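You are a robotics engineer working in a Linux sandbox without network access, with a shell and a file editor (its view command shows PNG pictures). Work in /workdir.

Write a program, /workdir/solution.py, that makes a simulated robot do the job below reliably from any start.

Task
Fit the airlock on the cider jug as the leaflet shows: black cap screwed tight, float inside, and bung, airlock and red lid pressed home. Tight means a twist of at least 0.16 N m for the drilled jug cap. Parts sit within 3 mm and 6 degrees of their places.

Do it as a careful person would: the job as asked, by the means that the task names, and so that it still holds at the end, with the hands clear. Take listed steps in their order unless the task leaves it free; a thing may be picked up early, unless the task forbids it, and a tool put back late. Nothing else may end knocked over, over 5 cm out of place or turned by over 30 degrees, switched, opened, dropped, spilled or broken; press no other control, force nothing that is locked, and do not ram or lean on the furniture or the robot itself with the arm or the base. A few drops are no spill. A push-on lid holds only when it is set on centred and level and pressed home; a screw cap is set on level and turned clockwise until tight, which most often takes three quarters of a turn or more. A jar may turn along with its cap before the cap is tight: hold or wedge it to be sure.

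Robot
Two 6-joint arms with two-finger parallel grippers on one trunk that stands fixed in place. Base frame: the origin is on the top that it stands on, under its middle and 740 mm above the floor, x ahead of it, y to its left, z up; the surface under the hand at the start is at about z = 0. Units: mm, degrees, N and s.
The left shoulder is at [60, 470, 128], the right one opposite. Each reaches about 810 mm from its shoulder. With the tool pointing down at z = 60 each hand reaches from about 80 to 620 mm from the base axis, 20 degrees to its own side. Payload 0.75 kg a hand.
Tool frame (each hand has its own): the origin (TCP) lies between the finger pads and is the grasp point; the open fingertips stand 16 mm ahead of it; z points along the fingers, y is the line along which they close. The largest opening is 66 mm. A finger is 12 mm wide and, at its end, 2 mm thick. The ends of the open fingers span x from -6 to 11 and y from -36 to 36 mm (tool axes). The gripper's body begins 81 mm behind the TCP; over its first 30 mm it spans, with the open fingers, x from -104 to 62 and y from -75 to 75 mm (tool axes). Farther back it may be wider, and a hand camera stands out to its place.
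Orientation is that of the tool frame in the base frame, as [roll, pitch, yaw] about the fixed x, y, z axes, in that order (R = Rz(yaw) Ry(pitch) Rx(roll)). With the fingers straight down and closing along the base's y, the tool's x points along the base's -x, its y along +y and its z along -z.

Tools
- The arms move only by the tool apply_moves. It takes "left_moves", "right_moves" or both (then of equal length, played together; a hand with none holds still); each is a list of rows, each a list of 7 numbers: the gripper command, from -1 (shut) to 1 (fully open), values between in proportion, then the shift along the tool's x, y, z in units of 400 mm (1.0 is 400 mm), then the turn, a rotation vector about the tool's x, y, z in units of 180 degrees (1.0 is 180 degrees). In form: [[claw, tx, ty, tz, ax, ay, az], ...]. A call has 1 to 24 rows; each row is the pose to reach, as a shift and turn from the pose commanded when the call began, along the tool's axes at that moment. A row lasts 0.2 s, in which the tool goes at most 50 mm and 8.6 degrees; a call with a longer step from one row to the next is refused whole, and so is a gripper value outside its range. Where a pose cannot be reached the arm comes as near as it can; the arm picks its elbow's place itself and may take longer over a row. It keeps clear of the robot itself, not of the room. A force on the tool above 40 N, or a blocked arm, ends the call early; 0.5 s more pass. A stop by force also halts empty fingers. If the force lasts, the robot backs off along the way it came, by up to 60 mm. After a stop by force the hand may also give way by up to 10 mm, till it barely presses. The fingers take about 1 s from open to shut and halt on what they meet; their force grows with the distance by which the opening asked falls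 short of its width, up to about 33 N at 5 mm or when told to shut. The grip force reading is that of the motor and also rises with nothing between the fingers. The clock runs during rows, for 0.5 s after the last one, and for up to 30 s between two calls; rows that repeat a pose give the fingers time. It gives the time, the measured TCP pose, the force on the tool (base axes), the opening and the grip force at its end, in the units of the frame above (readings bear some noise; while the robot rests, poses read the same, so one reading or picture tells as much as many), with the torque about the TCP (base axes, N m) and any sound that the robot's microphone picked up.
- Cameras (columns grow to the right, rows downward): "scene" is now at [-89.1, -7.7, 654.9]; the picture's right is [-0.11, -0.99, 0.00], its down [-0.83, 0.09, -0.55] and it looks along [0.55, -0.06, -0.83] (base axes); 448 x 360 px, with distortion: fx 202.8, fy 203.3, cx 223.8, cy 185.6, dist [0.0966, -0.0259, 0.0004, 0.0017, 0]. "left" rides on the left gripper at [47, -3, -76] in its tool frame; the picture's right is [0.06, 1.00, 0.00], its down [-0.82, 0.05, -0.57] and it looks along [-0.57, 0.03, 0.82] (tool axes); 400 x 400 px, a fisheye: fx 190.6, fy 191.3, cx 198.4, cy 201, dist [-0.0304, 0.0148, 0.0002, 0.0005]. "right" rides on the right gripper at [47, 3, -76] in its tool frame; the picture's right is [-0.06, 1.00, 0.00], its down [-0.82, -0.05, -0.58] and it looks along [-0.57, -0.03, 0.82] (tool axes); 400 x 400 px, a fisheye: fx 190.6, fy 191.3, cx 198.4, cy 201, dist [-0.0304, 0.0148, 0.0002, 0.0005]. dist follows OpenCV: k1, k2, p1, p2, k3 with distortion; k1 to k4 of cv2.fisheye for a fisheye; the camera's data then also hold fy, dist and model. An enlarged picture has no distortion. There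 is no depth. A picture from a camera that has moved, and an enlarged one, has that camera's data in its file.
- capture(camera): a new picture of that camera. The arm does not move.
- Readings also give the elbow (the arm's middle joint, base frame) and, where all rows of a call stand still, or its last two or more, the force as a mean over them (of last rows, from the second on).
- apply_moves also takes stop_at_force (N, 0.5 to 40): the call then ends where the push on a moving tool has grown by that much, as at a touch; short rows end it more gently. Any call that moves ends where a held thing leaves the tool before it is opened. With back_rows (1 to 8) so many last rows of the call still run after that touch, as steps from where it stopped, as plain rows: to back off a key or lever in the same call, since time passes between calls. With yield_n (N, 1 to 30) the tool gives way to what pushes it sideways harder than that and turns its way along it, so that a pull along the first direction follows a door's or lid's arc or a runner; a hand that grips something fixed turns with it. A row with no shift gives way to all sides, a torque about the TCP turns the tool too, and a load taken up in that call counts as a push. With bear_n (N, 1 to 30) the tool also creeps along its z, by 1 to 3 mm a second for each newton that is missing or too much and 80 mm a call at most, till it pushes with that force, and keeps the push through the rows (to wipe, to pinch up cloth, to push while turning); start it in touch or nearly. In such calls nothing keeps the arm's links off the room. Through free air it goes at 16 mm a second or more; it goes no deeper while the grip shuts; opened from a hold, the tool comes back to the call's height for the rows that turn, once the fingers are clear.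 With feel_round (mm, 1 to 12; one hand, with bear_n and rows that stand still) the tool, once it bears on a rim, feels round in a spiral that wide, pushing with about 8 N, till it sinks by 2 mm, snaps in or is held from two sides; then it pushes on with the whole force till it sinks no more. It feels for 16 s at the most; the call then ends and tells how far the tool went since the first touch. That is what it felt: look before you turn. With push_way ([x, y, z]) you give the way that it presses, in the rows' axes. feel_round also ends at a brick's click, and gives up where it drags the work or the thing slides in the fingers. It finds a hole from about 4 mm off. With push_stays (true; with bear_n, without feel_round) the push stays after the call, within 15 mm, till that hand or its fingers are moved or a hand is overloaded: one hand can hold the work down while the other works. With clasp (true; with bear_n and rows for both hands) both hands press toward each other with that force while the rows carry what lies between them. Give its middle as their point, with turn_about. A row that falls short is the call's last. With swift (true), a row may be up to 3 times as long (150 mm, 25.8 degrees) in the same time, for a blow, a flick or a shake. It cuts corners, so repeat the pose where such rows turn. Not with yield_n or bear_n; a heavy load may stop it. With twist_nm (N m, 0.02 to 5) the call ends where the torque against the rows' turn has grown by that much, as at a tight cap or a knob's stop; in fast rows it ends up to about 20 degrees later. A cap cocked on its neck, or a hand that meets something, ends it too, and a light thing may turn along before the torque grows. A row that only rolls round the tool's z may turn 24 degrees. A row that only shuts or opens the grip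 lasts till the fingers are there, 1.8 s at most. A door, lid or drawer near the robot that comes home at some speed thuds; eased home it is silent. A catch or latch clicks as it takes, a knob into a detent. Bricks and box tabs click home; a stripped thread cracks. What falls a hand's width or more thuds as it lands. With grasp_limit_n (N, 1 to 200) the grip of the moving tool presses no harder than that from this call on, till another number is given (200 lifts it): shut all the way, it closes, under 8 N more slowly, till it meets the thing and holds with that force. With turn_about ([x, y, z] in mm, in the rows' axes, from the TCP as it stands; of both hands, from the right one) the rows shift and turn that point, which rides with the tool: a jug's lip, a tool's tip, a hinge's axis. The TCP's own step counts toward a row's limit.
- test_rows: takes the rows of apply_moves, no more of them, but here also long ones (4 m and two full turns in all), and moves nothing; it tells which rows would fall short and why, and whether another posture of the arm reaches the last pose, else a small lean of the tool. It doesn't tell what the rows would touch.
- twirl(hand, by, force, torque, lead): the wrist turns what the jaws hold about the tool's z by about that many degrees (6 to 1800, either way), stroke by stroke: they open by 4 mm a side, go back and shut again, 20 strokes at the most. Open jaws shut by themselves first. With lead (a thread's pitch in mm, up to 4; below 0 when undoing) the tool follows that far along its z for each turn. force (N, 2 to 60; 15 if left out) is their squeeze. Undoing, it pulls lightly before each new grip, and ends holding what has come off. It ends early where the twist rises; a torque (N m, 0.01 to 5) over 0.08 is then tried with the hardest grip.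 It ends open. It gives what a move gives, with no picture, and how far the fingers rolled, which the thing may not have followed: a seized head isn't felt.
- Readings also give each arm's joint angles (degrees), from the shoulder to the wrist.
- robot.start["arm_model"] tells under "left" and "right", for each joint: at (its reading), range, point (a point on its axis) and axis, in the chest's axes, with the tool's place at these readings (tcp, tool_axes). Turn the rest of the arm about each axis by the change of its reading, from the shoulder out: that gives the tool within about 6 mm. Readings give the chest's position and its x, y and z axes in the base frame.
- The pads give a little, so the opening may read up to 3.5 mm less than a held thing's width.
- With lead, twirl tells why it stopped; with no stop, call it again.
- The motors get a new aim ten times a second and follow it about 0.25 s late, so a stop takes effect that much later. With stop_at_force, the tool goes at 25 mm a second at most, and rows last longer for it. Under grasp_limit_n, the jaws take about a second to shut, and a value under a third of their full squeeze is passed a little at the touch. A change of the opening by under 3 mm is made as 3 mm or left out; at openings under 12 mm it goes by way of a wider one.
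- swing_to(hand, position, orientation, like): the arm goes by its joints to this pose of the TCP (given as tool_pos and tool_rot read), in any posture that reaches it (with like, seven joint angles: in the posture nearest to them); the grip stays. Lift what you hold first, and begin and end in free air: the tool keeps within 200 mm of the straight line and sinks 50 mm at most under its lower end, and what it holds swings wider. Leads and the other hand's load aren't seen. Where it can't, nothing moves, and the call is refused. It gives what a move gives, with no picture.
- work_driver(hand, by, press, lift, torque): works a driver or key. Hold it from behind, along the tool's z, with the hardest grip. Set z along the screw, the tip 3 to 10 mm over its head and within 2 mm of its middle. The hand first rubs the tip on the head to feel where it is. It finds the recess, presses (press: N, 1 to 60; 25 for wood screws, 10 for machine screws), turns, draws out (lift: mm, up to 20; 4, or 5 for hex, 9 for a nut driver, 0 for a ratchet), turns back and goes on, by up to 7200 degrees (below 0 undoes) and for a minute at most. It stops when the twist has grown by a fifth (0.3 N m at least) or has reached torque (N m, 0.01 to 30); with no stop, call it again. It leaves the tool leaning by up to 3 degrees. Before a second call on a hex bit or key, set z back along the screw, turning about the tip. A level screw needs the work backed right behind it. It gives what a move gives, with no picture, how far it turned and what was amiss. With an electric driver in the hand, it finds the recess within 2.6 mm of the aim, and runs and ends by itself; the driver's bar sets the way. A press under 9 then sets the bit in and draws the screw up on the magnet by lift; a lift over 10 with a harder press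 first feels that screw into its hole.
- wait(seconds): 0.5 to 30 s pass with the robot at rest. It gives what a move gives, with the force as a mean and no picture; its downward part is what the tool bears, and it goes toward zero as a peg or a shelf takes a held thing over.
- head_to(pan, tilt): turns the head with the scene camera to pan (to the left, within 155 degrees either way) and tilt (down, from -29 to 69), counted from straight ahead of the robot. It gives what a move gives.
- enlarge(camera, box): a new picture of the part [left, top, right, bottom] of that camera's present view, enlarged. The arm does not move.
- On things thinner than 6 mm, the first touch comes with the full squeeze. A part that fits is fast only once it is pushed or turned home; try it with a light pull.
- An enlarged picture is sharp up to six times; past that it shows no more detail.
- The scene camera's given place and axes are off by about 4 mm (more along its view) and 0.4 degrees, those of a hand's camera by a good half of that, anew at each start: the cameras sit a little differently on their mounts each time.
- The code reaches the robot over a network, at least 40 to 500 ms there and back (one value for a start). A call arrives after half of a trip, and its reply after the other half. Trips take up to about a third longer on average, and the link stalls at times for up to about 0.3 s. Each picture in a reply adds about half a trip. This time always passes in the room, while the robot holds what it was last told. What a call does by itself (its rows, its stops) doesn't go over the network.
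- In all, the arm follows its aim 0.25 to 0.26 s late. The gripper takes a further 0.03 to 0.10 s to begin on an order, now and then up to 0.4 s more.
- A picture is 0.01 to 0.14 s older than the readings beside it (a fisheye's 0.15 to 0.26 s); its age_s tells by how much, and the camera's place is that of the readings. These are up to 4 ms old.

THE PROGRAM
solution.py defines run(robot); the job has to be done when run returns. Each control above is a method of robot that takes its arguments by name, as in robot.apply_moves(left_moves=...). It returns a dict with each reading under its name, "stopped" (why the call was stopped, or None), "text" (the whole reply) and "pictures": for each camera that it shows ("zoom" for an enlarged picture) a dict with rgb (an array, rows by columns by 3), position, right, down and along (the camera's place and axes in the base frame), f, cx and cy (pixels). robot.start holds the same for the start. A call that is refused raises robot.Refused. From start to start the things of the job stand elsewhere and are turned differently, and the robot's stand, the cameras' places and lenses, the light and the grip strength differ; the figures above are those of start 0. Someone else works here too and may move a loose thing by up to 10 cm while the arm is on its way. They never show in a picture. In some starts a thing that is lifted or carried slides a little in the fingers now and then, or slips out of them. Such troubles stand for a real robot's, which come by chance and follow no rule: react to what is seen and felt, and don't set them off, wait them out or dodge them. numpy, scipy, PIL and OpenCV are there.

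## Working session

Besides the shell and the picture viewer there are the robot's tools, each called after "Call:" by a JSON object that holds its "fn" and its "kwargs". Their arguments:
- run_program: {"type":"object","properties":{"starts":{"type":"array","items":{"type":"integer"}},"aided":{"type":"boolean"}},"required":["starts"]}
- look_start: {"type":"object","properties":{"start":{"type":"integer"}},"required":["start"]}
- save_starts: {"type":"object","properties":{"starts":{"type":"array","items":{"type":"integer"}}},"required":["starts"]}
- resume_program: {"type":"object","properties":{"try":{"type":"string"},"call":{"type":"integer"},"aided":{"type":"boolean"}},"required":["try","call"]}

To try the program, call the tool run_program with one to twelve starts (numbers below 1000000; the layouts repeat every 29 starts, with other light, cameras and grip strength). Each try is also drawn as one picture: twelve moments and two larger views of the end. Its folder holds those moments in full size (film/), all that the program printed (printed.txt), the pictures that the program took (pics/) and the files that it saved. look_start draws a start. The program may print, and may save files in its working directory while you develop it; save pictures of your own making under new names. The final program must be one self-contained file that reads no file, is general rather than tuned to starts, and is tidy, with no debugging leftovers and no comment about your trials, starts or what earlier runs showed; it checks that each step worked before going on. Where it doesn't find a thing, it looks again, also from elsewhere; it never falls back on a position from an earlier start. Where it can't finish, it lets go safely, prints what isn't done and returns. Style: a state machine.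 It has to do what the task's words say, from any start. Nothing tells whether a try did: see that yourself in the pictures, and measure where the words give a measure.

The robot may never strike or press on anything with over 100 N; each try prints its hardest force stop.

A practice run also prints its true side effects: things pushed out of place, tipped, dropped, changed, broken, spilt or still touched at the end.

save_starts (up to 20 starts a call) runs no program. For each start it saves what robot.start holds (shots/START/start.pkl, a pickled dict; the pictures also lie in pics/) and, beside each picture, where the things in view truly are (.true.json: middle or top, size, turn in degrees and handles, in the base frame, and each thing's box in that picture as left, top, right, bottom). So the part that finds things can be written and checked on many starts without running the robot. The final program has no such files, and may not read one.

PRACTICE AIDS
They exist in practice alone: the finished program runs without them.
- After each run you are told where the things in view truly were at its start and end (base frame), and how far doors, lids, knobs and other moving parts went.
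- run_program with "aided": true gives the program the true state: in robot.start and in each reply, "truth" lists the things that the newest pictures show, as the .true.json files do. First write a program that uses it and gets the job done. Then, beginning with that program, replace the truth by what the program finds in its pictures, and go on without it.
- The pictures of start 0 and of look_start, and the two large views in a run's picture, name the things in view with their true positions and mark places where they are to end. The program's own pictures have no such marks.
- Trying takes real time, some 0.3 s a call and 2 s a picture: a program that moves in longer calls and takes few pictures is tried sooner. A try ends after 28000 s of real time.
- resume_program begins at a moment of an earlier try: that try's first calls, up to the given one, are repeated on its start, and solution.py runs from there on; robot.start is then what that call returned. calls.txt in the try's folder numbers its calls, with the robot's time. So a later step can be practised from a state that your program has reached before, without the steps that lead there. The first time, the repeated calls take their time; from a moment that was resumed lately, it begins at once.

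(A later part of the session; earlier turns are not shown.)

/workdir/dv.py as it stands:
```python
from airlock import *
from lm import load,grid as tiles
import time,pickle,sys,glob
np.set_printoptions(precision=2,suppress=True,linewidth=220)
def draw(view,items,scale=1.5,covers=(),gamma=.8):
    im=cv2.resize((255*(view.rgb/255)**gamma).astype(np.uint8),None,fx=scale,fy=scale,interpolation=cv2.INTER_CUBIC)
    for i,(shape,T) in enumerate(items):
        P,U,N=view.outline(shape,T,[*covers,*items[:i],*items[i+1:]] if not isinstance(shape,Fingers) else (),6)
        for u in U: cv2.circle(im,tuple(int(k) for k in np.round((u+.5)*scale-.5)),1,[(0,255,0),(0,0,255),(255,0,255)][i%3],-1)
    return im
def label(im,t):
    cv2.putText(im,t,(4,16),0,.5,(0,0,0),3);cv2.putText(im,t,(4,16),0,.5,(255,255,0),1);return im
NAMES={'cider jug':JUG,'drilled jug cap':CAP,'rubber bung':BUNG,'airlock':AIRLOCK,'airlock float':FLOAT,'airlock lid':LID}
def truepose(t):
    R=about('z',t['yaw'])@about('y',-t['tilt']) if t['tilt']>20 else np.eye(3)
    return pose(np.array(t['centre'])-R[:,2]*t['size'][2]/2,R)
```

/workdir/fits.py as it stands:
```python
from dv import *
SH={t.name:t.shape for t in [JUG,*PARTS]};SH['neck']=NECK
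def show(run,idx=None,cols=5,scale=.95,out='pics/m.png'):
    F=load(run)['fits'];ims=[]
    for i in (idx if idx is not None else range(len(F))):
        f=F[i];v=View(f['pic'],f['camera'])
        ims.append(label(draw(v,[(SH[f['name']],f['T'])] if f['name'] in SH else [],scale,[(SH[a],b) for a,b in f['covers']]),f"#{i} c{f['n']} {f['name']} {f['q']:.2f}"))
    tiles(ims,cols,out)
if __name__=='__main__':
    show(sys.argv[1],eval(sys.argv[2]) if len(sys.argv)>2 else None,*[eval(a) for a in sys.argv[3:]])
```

Call:
{"fn": "run_program", "kwargs": {"starts": [8], "aided": true}}

```text
start 8: the program ran to its end; ended at 264 s after 178 calls; force stops 0; side effects: none; picture: runs/011_start8/film.png
truly, at the start (base frame, mm): cider jug middle [356.0, -164.0, 116.0], turned 41.0 degrees; airlock float middle [127.0, -96.0, 18.0], turned 36.0 degrees; drilled jug cap middle [262.0, 139.0, 8.0], turned -102.0 degrees; rubber bung middle [84.0, 175.0, 13.0], turned 103.0 degrees; airlock middle [168.0, 50.0, 18.0], turned -134.0 degrees; airlock lid middle [90.0, -228.0, 7.0], turned -49.0 degrees; airlock block middle [200.0, -70.0, 13.0], turned -90.0 degrees
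truly, at the end (base frame, mm): cider jug middle [354.0, -155.0, 116.0], turned -97.0 degrees; airlock float middle [127.0, -96.0, 18.0], turned 36.0 degrees; drilled jug cap middle [354.0, -155.0, 227.0], turned 117.0 degrees; rubber bung middle [84.0, 175.0, 13.0], turned 103.0 degrees; airlock middle [168.0, 50.0, 18.0], turned -134.0 degrees; airlock lid middle [90.0, -228.0, 7.0], turned -49.0 degrees; airlock block middle [200.0, -70.0, 13.0], turned -90.0 degrees; scrumpy bottle middle [640.0, -400.0, 125.0], turned -76.0 degrees
 [ 46.  16.  66.  -2. 100. -36.] lag [-0.1 -0.2 -0.2  0.4 -0.2  1.2] off [ 1.6 -1.4 -0.6]
turn 105   c162 t243 gap 40.5 F [2.7 1.9 7.6] T [-0.21 -0.2   0.58] q [ 46.  16.  66.  -2. 100. -21.] lag [-0.1 -0.3 -0.1  0.1 -0.2  1.1] off [ 0.7 -0.4 -0.8]
turn 120   c163 t244 gap 40.5 F [3.2 2.  4.9] T [-0.09 -0.04  0.49] q [ 46.  16.  66.  -2. 100.  -6.] lag [-0.1 -0.4 -0.1  0.2 -0.3  0.9] off [ 0.7 -1.2 -0.9]
turn 135   c164 t245 gap 40.5 F [-0.7 -1.9  4.2] T [-0.04 -0.02  0.5 ] q [ 46.  16.  66.  -2. 100.   9.] lag [-0.1 -0.5  0.   0.3 -0.4  1.1] off [ 0.2 -1.6 -1.2]
turn 150   c165 t247 gap 40.5 F [ 4.4  4.1 10.1] T [-0.43  0.06  0.59] q [ 46.  16.  66.  -1. 101.  23.] lag [-0.1 -0.6  0.2  0.1 -0.6  1.2] off [-0.7 -1.2 -1.3]
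turn 165   c166 t248 gap 40.5 F [1.6 2.3 6.7] T [-0.01 -0.02  0.63] q [ 46.  16.  66.  -1. 100.  38.] lag [-0.3 -0.6  0.2  0.1 -0.3  1. ] off [-1.7  0.8 -1.7]
turn 180   c167 t250 gap 40.5 F [4.8 3.4 8. ] T [-0.05  0.03  0.68] q [ 46.  16.  67.  -1. 100.  53.] lag [-0.4 -0.6  0.2  0.2 -0.2  1.4] off [-1.5  1.3 -1.9]
turn 195   c168 t251 gap 40.5 F [8.2 7.1 9.1] T [-0.22  0.37  0.61] q [ 46.  16.  67.  -1. 100.  68.] lag [-0.3 -0.6  0.  -0.1 -0.1  1.1] off [-2.9  1.9 -2.4]
turn 210   c169 t253 gap 40.6 F [ 7.   5.9 10. ] T [-0.18  0.39  0.52] q [ 46.  15.  68.  -1. 100.  83.] lag [-0.3 -0.5 -0.  -0.  -0.1  1.1] off [-2.9  1.7 -2.8]
turn 225   c170 t254 gap 40.7 F [-0.8 -1.1  2.8] T [ 0.11 -0.23  0.39] q [46. 15. 68. -1. 99. 99.] lag [-0.4 -0.6  0.1  0.2 -0.2  0.7] off [-2.9  1.7 -3.1]
turn 240   c171 t255 gap 40.6 F [6.  5.2 8. ] T [-0.06  0.19  0.72] q [ 46.  15.  68.  -1.  99. 113.] lag [-0.4 -0.7  0.2 -0.1 -0.2  1.3] off [-3.   3.3 -3.5]
turn 255   c172 t257 gap 40.5 F [1.7 1.1 4.9] T [0.05 0.16 0.56] q [ 46.  15.  69.  -1.  99. 128.] lag [-0.3 -0.7  0.2  0.1 -0.2  1.4] off [-2.1  2.9 -4. ]
turn 270   c173 t258 gap 40.6 F [1.5 0.7 3. ] T [0.05 0.08 0.73] q [ 46.  14.  69.  -1.  98. 143.] lag [-0.3 -0.5 -0.  -0.1 -0.   1.3] off [-2.3  3.6 -4.5]
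turn 285   c174 t260 gap 40.6 F [3.  3.2 6.2] T [-0.13 -0.14  0.64] q [ 46.  14.  70.  -1.  98. 158.] lag [-0.2 -0.6  0.1  0.1 -0.2  1.3] off [-1.1  2.9 -5. ]
   truth after stroke [([354.0, -155.0, 116.0], -96.0, 0), ([354.0, -155.0, 227.0], 117.0, 0)]
unload     c176 t261 gap 40.6 F [2.1 0.9 0.2] T [0.05 0.   0.71] q [ 46.  14.  70.  -1.  98. 159.] lag [-0.2 -1.  -0.4  0.2 -0.3  1.1] off [-1.   2.8 -5. ]
   errors [ 0.24 -0.18  0.06  1.09 -2.02  1.45 -2.92 -2.49 -1.57] mount [-0.2  -0.56  0.73]
```

```bash
cd /workdir; cut -c1-200 runs/011_start8/printed.txt | head -105; python3 fits.py runs/011_start8 "range(10)"
```

```text
> plan     c4 t10 gap 66.0 F [2.4 1.8 5.1] T [-0.12  0.05 -0.01] q [ 30. -34.  95.   0. 105.  -0.] lag [ 0.3 -0.5  0.1 -0.3 -0.5  0.3]
   errors [0. 0. 0. 0. 0. 0. 0. 0. 0.] mount None
> pick     c4 t10 gap 66.0 F [3.7 0.8 4.3] T [-0.01  0.12 -0.12] q [-29. -34.  95.  -0. 105.   0.] lag [-0.6 -0.5  0.1  0.4 -0.5 -0.2]
   fit#0 black cap q=0.92 shift [  9.3 -11.6  -5.2] tilt [-1.   3.1 -0.1]
   fit#1 black cap q=0.94 shift [-0.3  0.9  0.1] tilt [-0.2  0.9 -0. ]
   fit#2 black cap q=0.92 shift [ 1.2  0.5 -0.7] tilt [ 0.   0.7 -0. ]
   errors [ 0.45 -0.2  -0.02  1.25 -2.16  1.05 -0.3  -0.55 -0.2 ] mount [-0.2  -0.56  0.73]
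> carry    c17 t29 gap 40.7 F [ 1.   0.6 -5.2] T [ 0.1  -0.07 -0.03] q [ 74.  40.  66. -14.  44.  21.] lag [ 0.1 -1.9 -1.3  0.3 -0.  -0.6] off [ -93.3  302.3 -166.4]
   fit#3 neck q=0.82 shift [ 1.9  3.8 -1.3] tilt [ 0.2  0.6 -0. ]
   errors [ 0.33 -0.27 -0.06  1.47 -2.14  0.86 -0.94 -1.18 -0.39] mount [-0.2  -0.56  0.73]
> set_on   c19 t33 gap 40.7 F [5.2 5.6 3.1] T [ 0.02 -0.11 -0.07] q [ 40.  -9.  97.  12.  61. -24.] lag [-0.2 -0.6 -0.6  0.5 -0.2 -0.5] off [-2.9 -4.4 45.3]
   fit#4 black cap q=0.93 shift [ 0. -0.  0.] tilt [-0.1 -0.1 -0. ]
   fit#5 neck q=0.67 shift [1.2 0.5 0.9] tilt [-0.4 -0.1 -0. ]
   fit#6 neck q=0.72 shift [ 0.1  0.8 -0.5] tilt [ 0.  -0.3 -0. ]
   errors [ 0.29 -0.39 -0.01  1.29 -1.93  1.19 -1.63 -1.51 -0.56] mount [-0.2  -0.56  0.73]
> screw    c40 t57 gap 40.1 F [-4.8 -3.7 11.2] T [-0.41  0.1  -0.11] q [ 40.  -8. 103.  13.  55. -26.] lag [-0.   0.6  0.1  0.2 -0.7 -0.1] off [ 0.  -0.7  8.9]
contact    c40 t57 gap 40.1 F [-4.8 -3.7 11.2] T [-0.41  0.1  -0.11] q [ 40.  -8. 103.  13.  55. -26.] lag [-0.   0.6  0.1  0.2 -0.7 -0.1] off [ 0.  -0.7  8.9]
   truth on [([357.0, -163.0, 116.0], 41.0, 0), ([357.0, -163.0, 235.0], -105.0, 0)]
bear       c42 t58 gap 40.1 F [-3.8 -2.9  8.7] T [-0.31 -0.14 -0.06] q [ 40.  -8. 103.  13.  55. -27.] lag [ 0.   0.2 -0.   0.2 -0.7  0.3] off [ 0.1 -0.7  8.9]
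turn 15    c43 t60 gap 40.1 F [7.1 5.7 3.4] T [-0.04 -0.05  0.12] q [ 46.  -9. 104.  -2.  52.  -1.] lag [ 0.3 -0.6 -0.  -0.3  0.4  0.5] off [ 0.  -1.7  8.3]
turn 30    c44 t61 gap 40.1 F [-2.1 -5.4  3.5] T [0.06 0.06 0.13] q [ 51.  -8. 103. -17.  55.  26.] lag [ 0.3  0.3 -0.5 -0.1  0.3  0.7] off [ 0.2 -2.   7.9]
turn 45    c45 t62 gap 40.1 F [-3.5 -5.6  3.1] T [-0.01 -0.09  0.13] q [ 56.  -5. 100. -27.  62.  48.] lag [ 0.4  0.3 -0.6  0.2  0.4  0.5] off [ 0.7 -2.4  7.9]
turn 60    c46 t64 gap 40.1 F [-2.6 -7.1  3.2] T [ 0.   -0.17  0.19] q [ 60.  -0.  94. -33.  72.  65.] lag [ 0.4  0.1 -0.2  0.1 -0.2  0.5] off [ 0.3 -2.1  8. ]
turn 75    c47 t65 gap 40.1 F [-2.  -6.6  4.7] T [-0.29  0.06  0.15] q [ 62.   5.  88. -36.  82.  79.] lag [ 0.4  0.2 -0.5  0.4  0.   0.7] off [ 0.2 -1.8  8.1]
turn 90    c48 t66 gap 40.1 F [-2.9 -7.9  4.1] T [-0.27  0.24  0.18] q [ 62.  11.  79. -37.  93.  90.] lag [ 0.2  0.3 -0.7  0.7  0.   0.7] off [-0.1 -1.4  8.4]
turn 105   c49 t68 gap 40.1 F [-4.1 -7.8  3.8] T [-0.2   0.03  0.18] q [ 61.  18.  70. -36. 104. 101.] lag [-0.2  0.1 -0.4  0.9 -0.3  0.6] off [-0.1 -0.7  8.4]
turn 120   c50 t69 gap 40.1 F [-4.2 -8.   4.7] T [-0.35  0.1   0.19] q [ 60.  25.  59. -34. 114. 110.] lag [-0.2  0.2 -0.6  0.7 -0.1  0.9] off [-0.2 -0.1  8.7]
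   truth after stroke [([356.0, -163.0, 116.0], 41.0, 0), ([356.0, -163.0, 234.0], 136.0, 0)]
unload     c53 t72 gap 40.1 F [ 1.8  1.  -0.3] T [-0.25  0.49  0.17] q [ 60.  25.  59. -34. 114. 110.] lag [-0.2 -0.9 -0.9 -0.3  0.3  0.6] off [-0.1 -0.1  8.6]
regrip (30, 0)
   fit#7 black cap q=0.91 shift [-0.1 -1.1  9.7] tilt [ 0.4  0.1 -0. ]
   jug z 8.9957764484966 err [ 0.29 -0.39 -0.01  1.22 -1.95  1.3  -1.95 -1.71 -0.81]
grip       c63 t90 gap 41.4 F [-3.1 -1.6 -0.1] T [-0.33 -0.14 -0.11] q [  46.   15.   67.   -1.  100. -125.] lag [-0.3 -0.5 -0.6 -0.  -0.  -0.3] off [0.4 0.5 0.2]
turn 15    c64 t92 gap 41.4 F [-4.9 -4.7  0.7] T [-0.18 -0.09  0.11] q [  46.   15.   67.   -1.  100. -110.] lag [ 0.  -0.1 -0.5  0.  -0.1  0.1] off [ 0.6  0.4 -0.1]
turn 30    c65 t93 gap 41.4 F [-5.9 -6.8 -0.3] T [-0.11 -0.06  0.16] q [ 46.  15.  67.  -1. 100. -95.] lag [ 0.  -0.  -0.5 -0.  -0.1  0.4] off [ 0.6  0.3 -0.1]
turn 45    c66 t94 gap 41.4 F [-5.8 -5.9  0.2] T [-0.02  0.02  0.12] q [ 46.  15.  67.  -1. 101. -80.] lag [-0.  -0.  -0.5 -0.  -0.1  0.2] off [ 0.3  0.2 -0.3]
turn 60    c67 t96 gap 41.4 F [-6.8 -6.3 -0.6] T [-0.02 -0.03  0.12] q [ 46.  15.  66.  -1. 100. -65.] lag [-0.  -0.1 -0.5 -0.1 -0.   0.6] off [ 0.5  0.4 -0.5]
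turn 75    c68 t97 gap 41.4 F [-7.2 -6.7  0.2] T [ 0.16 -0.33  0.14] q [ 46.  16.  66.  -1. 101. -50.] lag [-0.  -0.2 -0.2 -0.  -0.4  0.3] off [ 0.4 -0.3 -0.6]
turn 90    c69 t99 gap 41.4 F [-3.9 -4.1  1.3] T [-0.05  0.05  0.14] q [ 46.  16.  66.  -1. 101. -35.] lag [-0.2 -0.2 -0.3  0.1 -0.2  0.3] off [ 0.4  0.1 -0.8]
turn 105   c70 t100 gap 41.4 F [-0.9 -1.5  2.8] T [-0.19  0.06  0.15] q [ 46.  16.  66.  -1. 101. -20.] lag [-0.1 -0.2 -0.3  0.1 -0.2  0.3] off [ 0.2 -0.2 -0.8]
turn 120   c71 t102 gap 41.4 F [-1.9 -0.7  4.1] T [-0.23 -0.01  0.16] q [ 46.  16.  66.  -1. 101.  -6.] lag [-0.2 -0.2 -0.3  0.1 -0.1  0.5] off [-0.2  0.1 -1.1]
turn 135   c72 t103 gap 41.4 F [-2.6 -3.1 -0.1] T [-0.22 -0.14  0.13] q [ 46.  16.  66.  -2. 101.  10.] lag [-0.3 -0.4 -0.1  0.2 -0.1  0.3] off [-0.1  0.3 -1.3]
turn 150   c73 t104 gap 41.4 F [1.7 1.  5.6] T [-0.27 -0.06  0.12] q [ 46.  16.  66.  -2. 101.  24.] lag [-0.3 -0.5  0.1  0.3 -0.2  0.5] off [-0.1  0.2 -1.4]
turn 165   c74 t106 gap 41.4 F [ 5.9  5.7 10.8] T [-0.5   0.12  0.14] q [ 46.  16.  66.  -2. 101.  39.] lag [-0.3 -0.5  0.   0.3 -0.2  0.3] off [-0.5  0.1 -1.8]
turn 180   c75 t107 gap 41.4 F [4.  3.7 9.1] T [-0.19 -0.07  0.09] q [ 45.  16.  66.  -2. 101.  54.] lag [-0.2 -0.7  0.3  0.3 -0.4  0.4] off [-0.2  0.3 -2. ]
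turn 195   c76 t108 gap 41.4 F [3.2 3.  8.3] T [-0.04 -0.08  0.12] q [ 45.  15.  67.  -2. 101.  69.] lag [-0.2 -0.7  0.2  0.2 -0.3  0.3] off [-0.4  0.4 -2.3]
turn 210   c77 t110 gap 41.2 F [5.2 4.3 9.4] T [ 0.05 -0.18  0.12] q [ 45.  15.  67.  -2. 101.  84.] lag [-0.2 -0.9  0.5  0.3 -0.6  0.3] off [-0.4  0.5 -2.7]
turn 225   c78 t111 gap 41.2 F [4.8 4.4 9.2] T [-0.13 -0.08  0.12] q [ 45.  15.  67.  -1. 100.  99.] lag [-0.1 -0.7  0.4  0.1 -0.5  0.7] off [-0.5  0.5 -2.5]
turn 240   c79 t113 gap 41.2 F [3.1 2.5 6.8] T [-0.07  0.04  0.11] q [ 45.  15.  67.  -1. 100. 114.] lag [-0.1 -0.7  0.3  0.1 -0.4  0.1] off [-0.5  0.6 -2.9]
turn 255   c80 t114 gap 41.2 F [4.4 3.3 8.1] T [-0.01 -0.03  0.14] q [ 45.  15.  68.  -1. 100. 129.] lag [-0.  -0.6  0.2  0.  -0.3  0.4] off [-0.4  1.  -3. ]
turn 270   c81 t115 gap 41.2 F [2.3 1.8 6.5] T [-0.06 -0.12  0.14] q [ 45.  15.  68.  -1. 100. 144.] lag [ 0.1 -0.6  0.1 -0.  -0.3  0.3] off [-0.1  0.9 -3.4]
turn 285   c82 t117 gap 41.2 F [1.9 1.3 5.7] T [-0.18 -0.29  0.12] q [ 45.  14.  68.  -1. 100. 159.] lag [ 0.  -0.6  0.2  0.1 -0.4  0.3] off [ 0.   0.8 -3.3]
   truth after stroke [([356.0, -163.0, 116.0], 41.0, 0), ([356.0, -163.0, 231.0], -152.0, 0)]
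unload     c84 t118 gap 41.2 F [1.  0.4 0.1] T [-0.1 -0.1  0.1] q [ 45.  14.  68.  -1. 100. 160.] lag [ 0.  -1.  -0.1  0.  -0.4  0. ] off [ 0.   0.9 -3.3]
regrip (30, 0)
   fit#8 black cap q=0.82 shift [-0.4 -0.3 -2.8] tilt [ 0.3 -0.4 -0. ]
   jug z 4.513916133525015 err [ 0.3  -0.22  0.03  1.17 -2.06  1.36 -2.44 -2.09 -1.1 ]
grip       c94 t138 gap 41.0 F [-3.2 -3.6  0.6] T [ 0.08 -0.06  0.14] q [  46.   14.   68.   -1.   99. -125.] lag [-0.3 -0.6 -0.6  0.1 -0.1  0.3] off [ 0.2 -0.2 -0. ]
turn 15    c95 t139 gap 41.0 F [-4.4 -5.2  0.4] T [-0.2  -0.08  0.13] q [  46.   14.   68.   -1.   99. -111.] lag [ 0.1  0.1 -0.6 -0.2  0.   0.5] off [-0.3 -0.  -0.1]
turn 30    c96 t141 gap 41.0 F [-3.9 -4.5  1.3] T [-0.11 -0.02  0.09] q [ 46.  15.  68.  -1. 100. -96.] lag [-0.  -0.  -0.5 -0.  -0.1  0.4] off [-0.1  0.1 -0.2]
turn 45    c97 t142 gap 40.9 F [-6.1 -5.9  0.3] T [-0.14  0.03  0.12] q [ 46.  15.  67.  -1. 100. -81.] lag [-0.   0.1 -0.6 -0.2  0.   0.7] off [-0.4  0.3 -0.3]
turn 60    c98 t144 gap 40.9 F [-2.8 -3.7  1.8] T [-0.27  0.24  0.12] q [ 46.  15.  67.  -1. 100. -66.] lag [-0.1 -0.  -0.4 -0.2 -0.2  0.6] off [-0.7  0.7 -0.3]
turn 75    c99 t145 gap 40.9 F [-4.7 -5.5  1.1] T [ 0.1  -0.08  0.17] q [ 46.  16.  66.  -2. 100. -51.] lag [-0.1 -0.2 -0.3 -0.  -0.2  0.5] off [-0.4  0.9 -0.7]
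turn 90    c100 t147 gap 40.9 F [-3.4 -3.7  1.1] T [-0.15  0.06  0.08] q [ 46.  16.  66.  -2. 100. -36.] lag [-0.1 -0.  -0.5 -0.1  0.1  0.7] off [-0.5  0.9 -0.9]
turn 105   c101 t148 gap 40.9 F [-4.2 -4.2  1.2] T [-0.14  0.06  0.08] q [ 46.  16.  66.  -2. 101. -21.] lag [-0.2 -0.2 -0.3  0.  -0.   0.5] off [-0.5  1.2 -1. ]
turn 120   c102 t150 gap 40.8 F [-2.1 -1.   3.6] T [-0.1  -0.13  0.15] q [ 46.  16.  66.  -2. 101.  -6.] lag [-0.2 -0.3 -0.2  0.1  0.   0.4] off [-0.1  1.5 -1.2]
turn 135   c103 t151 gap 40.8 F [-0.6  0.   2.4] T [-0.02 -0.16  0.12] q [ 46.  16.  66.  -2. 101.   9.] lag [-0.3 -0.3 -0.1  0.3  0.   0.3] off [-0.1  1.5 -1.4]
turn 150   c104 t152 gap 40.8 F [0.6 1.7 3.2] T [-0.19 -0.24  0.08] q [ 46.  16.  66.  -2. 101.  24.] lag [-0.3 -0.5  0.1  0.3 -0.   0.2] off [ 0.1  1.8 -1.5]
turn 165   c105 t154 gap 40.7 F [5.1 5.6 9.3] T [-0.12 -0.16  0.13] q [ 46.  16.  66.  -2. 101.  38.] lag [-0.3 -0.6  0.2  0.3 -0.2  0.6] off [ 0.1  1.7 -1.9]
turn 180   c106 t155 gap 40.7 F [ 6.6  7.1 10. ] T [-0.2   0.04  0.14] q [ 45.  16.  66.  -2. 101.  54.] lag [-0.3 -0.8  0.4  0.4 -0.2  0.2] off [ 0.4  1.6 -2.3]
turn 195   c107 t157 gap 40.6 F [7.5 7.8 9.8] T [-0.35  0.01  0.03] q [ 45.  16.  66.  -1. 101.  68.] lag [-0.3 -0.9  0.5  0.4 -0.3  0.4] off [ 0.4  1.6 -2.6]
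turn 210   c108 t158 gap 40.5 F [7.8 8.6 9.4] T [-0.36  0.19  0.09] q [ 45.  15.  67.  -1. 100.  83.] lag [-0.2 -0.7  0.3  0.2 -0.   0.2] off [ 0.5  1.9 -2.9]
turn 225   c109 t159 gap 40.5 F [6.2 5.  6.8] T [-0.09 -0.13  0.12] q [ 45.  15.  68.  -1. 100.  98.] lag [-0.1 -0.6  0.1  0.1  0.2  0.3] off [ 0.8  1.6 -3.1]
turn 240   c110 t161 gap 40.5 F [7.8 6.9 8.9] T [-0.21  0.04  0.13] q [ 45.  15.  68.  -1. 100. 113.] lag [-0.1 -0.6  0.2  0.1  0.1  0.4] off [ 0.8  1.7 -3.2]
turn 255   c111 t162 gap 40.5 F [6.3 4.9 8.7] T [-0.1  -0.11  0.13] q [ 45.  14.  68.  -1. 100. 128.] lag [-0.  -0.8  0.4  0.1 -0.1  0.5] off [ 1.2  1.5 -3.4]
turn 270   c112 t164 gap 40.5 F [7.1 6.7 9.9] T [-0.16  0.03  0.12] q [ 45.  14.  69.  -1.  99. 143.] lag [ 0.  -0.6  0.1  0.   0.1  0.4] off [ 1.3  1.2 -3.6]
turn 285   c113 t165 gap 40.5 F [4.7 5.2 8. ] T [-0.14 -0.3   0.14] q [ 45.  14.  69.  -1.  99. 159.] lag [ 0.1 -0.6  0.2  0.1 -0.   0.4] off [ 1.5  1.  -3.8]
   truth after stroke [([356.0, -163.0, 116.0], 41.0, 0), ([356.0, -163.0, 228.0], -72.0, 0)]
unload     c115 t166 gap 40.5 F [-1.9 -0.3  1. ] T [-0.07 -0.57 -0.02] q [ 45.  14.  69.  -1.  99. 159.] lag [ 0.  -1.3 -0.3  0.2 -0.5  0.3] off [ 1.6  1.1 -3.8]
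regrip (30, 0)
   fit#9 black cap q=0.78 shift [ 0.7  0.1 -2.2] tilt [ 0.2  0.1 -0. ]
   jug z 1.3252340193918428 err [ 0.29 -0.15  0.08  1.19 -2.11  1.32 -2.77 -2.32 -1.37]
grip       c124 t185 gap 41.5 F [ 3.7  3.6 -0.2] T [0.01 0.04 0.02] q [  46.   14.   69.   -1.   99. -125.] lag [ 0.1 -1.5 -0.1 -0.1  0.   0.3] off [0.2 1.1 0.4]
turn 15    c125 t186 gap 41.5 F [-4.4 -4.9  1.2] T [-0.3   0.06  0.21] q [  46.   14.   68.   -1.   99. -111.] lag [ 0.  -0.  -0.5 -0.  -0.1  0.8] off [0.5 1.1 0.4]
turn 30    c126 t188 gap 41.5 F [-2.3 -4.4  1.1] T [-0.19  0.29  0.42] q [ 46.  15.  68.  -1.  99. -96.] lag [ 0.   0.1 -0.6 -0.1 -0.   0.8] off [0.3 0.9 0.4]
turn 45    c127 t189 gap 41.2 F [-5.4 -7.9  0.3] T [ 0.1  -0.06  0.35] q [ 46.  15.  68.  -1.  99. -81.] lag [-0.  -0.  -0.6 -0.  -0.2  1. ] off [ 0.5  0.7 -0.4]
turn 60    c128 t191 gap 40.5 F [-5.4 -5.4 -0.4] T [ 0.03 -0.19  0.52] q [ 46.  15.  67.  -2.  99. -66.] lag [-0.2 -0.  -0.5  0.1 -0.1  1. ] off [ 0.5  1.  -0.7]
turn 75    c129 t192 gap 40.4 F [-4.1 -4.5  2.2] T [-0.08 -0.22  0.64] q [ 46.  15.  67.  -1. 100. -51.] lag [-0.2 -0.  -0.5 -0.  -0.1  1.3] off [ 0.1  1.1 -0.9]
turn 90    c130 t193 gap 40.4 F [-4.6 -6.2  0.1] T [ 0.25 -0.12  0.48] q [ 46.  16.  67.  -2. 100. -36.] lag [-0.1 -0.1 -0.4  0.1 -0.1  0.9] off [ 1.   0.  -0.7]
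turn 105   c131 t195 gap 40.4 F [-1.4 -2.   3.2] T [-0.11 -0.21  0.62] q [ 46.  16.  67.  -2. 100. -22.] lag [-0.1 -0.1 -0.5  0.1 -0.   1.3] off [ 1.2 -0.4 -1.2]
turn 120   c132 t196 gap 40.4 F [1.  0.4 5.6] T [-0.28 -0.16  0.55] q [ 46.  16.  67.  -2. 100.  -7.] lag [-0.1 -0.3 -0.2  0.3 -0.1  1.3] off [ 1.7 -0.8 -1.2]
turn 135   c133 t198 gap 40.4 F [4.1 2.4 7.2] T [-0.32  0.05  0.72] q [ 46.  16.  67.  -2. 100.   8.] lag [-0.1 -0.2 -0.3  0.3 -0.   1.5] off [ 1.4 -1.3 -1.3]
turn 150   c134 t199 gap 40.4 F [2.4 1.2 6.1] T [-0.14  0.03  0.54] q [ 45.  16.  67.  -2. 100.  23.] lag [-0.2 -0.3 -0.2  0.3 -0.2  1.1] off [ 0.5 -1.6 -1.4]
turn 165   c135 t200 gap 40.4 F [ 1.  -1.4  4.1] T [ 0.03 -0.03  0.51] q [ 45.  16.  67.  -1. 100.  38.] lag [-0.1 -0.5  0.1  0.2 -0.6  1. ] off [-0.6 -1.9 -1.5]
turn 180   c136 t202 gap 40.5 F [1.7 1.5 6. ] T [-0.03  0.04  0.57] q [ 45.  16.  67.  -1. 100.  53.] lag [-0.2 -0.6  0.2  0.  -0.6  1.1] off [-1.4 -0.9 -1.5]
turn 195   c137 t203 gap 40.5 F [-2.1 -2.9 -0.2] T [ 0.16 -0.17  0.48] q [ 45.  15.  67.  -1. 100.  68.] lag [-0.3 -0.7  0.3  0.1 -0.5  0.8] off [-1.8 -0.1 -1.5]
turn 210   c138 t205 gap 40.5 F [1.3 0.8 2. ] T [ 0.03 -0.17  0.49] q [ 45.  15.  68.  -1. 100.  83.] lag [-0.3 -0.8  0.4  0.1 -0.5  0.9] off [-1.8  0.7 -1.7]
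turn 225   c139 t206 gap 40.5 F [5.4 6.5 8.1] T [-0.1   0.2   0.51] q [ 45.  15.  68.  -1. 100.  98.] lag [-0.3 -0.9  0.5  0.1 -0.4  1.1] off [-1.8  1.4 -1.9]
turn 240   c140 t207 gap 40.5 F [5.8 3.8 9.2] T [-0.04 -0.02  0.67] q [ 45.  14.  69.  -1.  99. 113.] lag [-0.2 -0.6  0.2 -0.1 -0.2  1.3] off [-2.6  1.5 -2.1]
turn 255   c141 t209 gap 40.5 F [3.  3.6 6.6] T [-0.05 -0.17  0.47] q [ 45.  14.  69.  -1.  99. 128.] lag [-0.3 -0.6  0.2 -0.1 -0.2  1. ] off [-3.   2.3 -2.2]
turn 270   c142 t210 gap 40.6 F [2.3 2.8 6.1] T [-0.09 -0.14  0.58] q [ 45.  14.  69.  -1.  99. 143.] lag [-0.3 -0.7  0.3 -0.1 -0.2  1.1] off [-2.4  3.4 -2.5]
turn 285   c143 t211 gap 40.7 F [1.  1.9 2.6] T [ 0.03 -0.18  0.56] q [ 46.  14.  70.  -1.  98. 158.] lag [-0.4 -0.7  0.3 -0.  -0.1  1.1] off [-2.4  4.2 -3.1]
   truth after stroke [([355.0, -159.0, 116.0], 171.0, 0), ([355.0, -159.0, 227.0], 24.0, 0)]
unload     c145 t213 gap 40.7 F [1.3 1.4 1.4] T [ 0.04 -0.14  0.58] q [ 46.  14.  70.  -1.  98. 158.] lag [-0.3 -1.   0.2  0.  -0.1  1.1] off [-2.4  4.2 -3.1]
regrip (30, 0)
```

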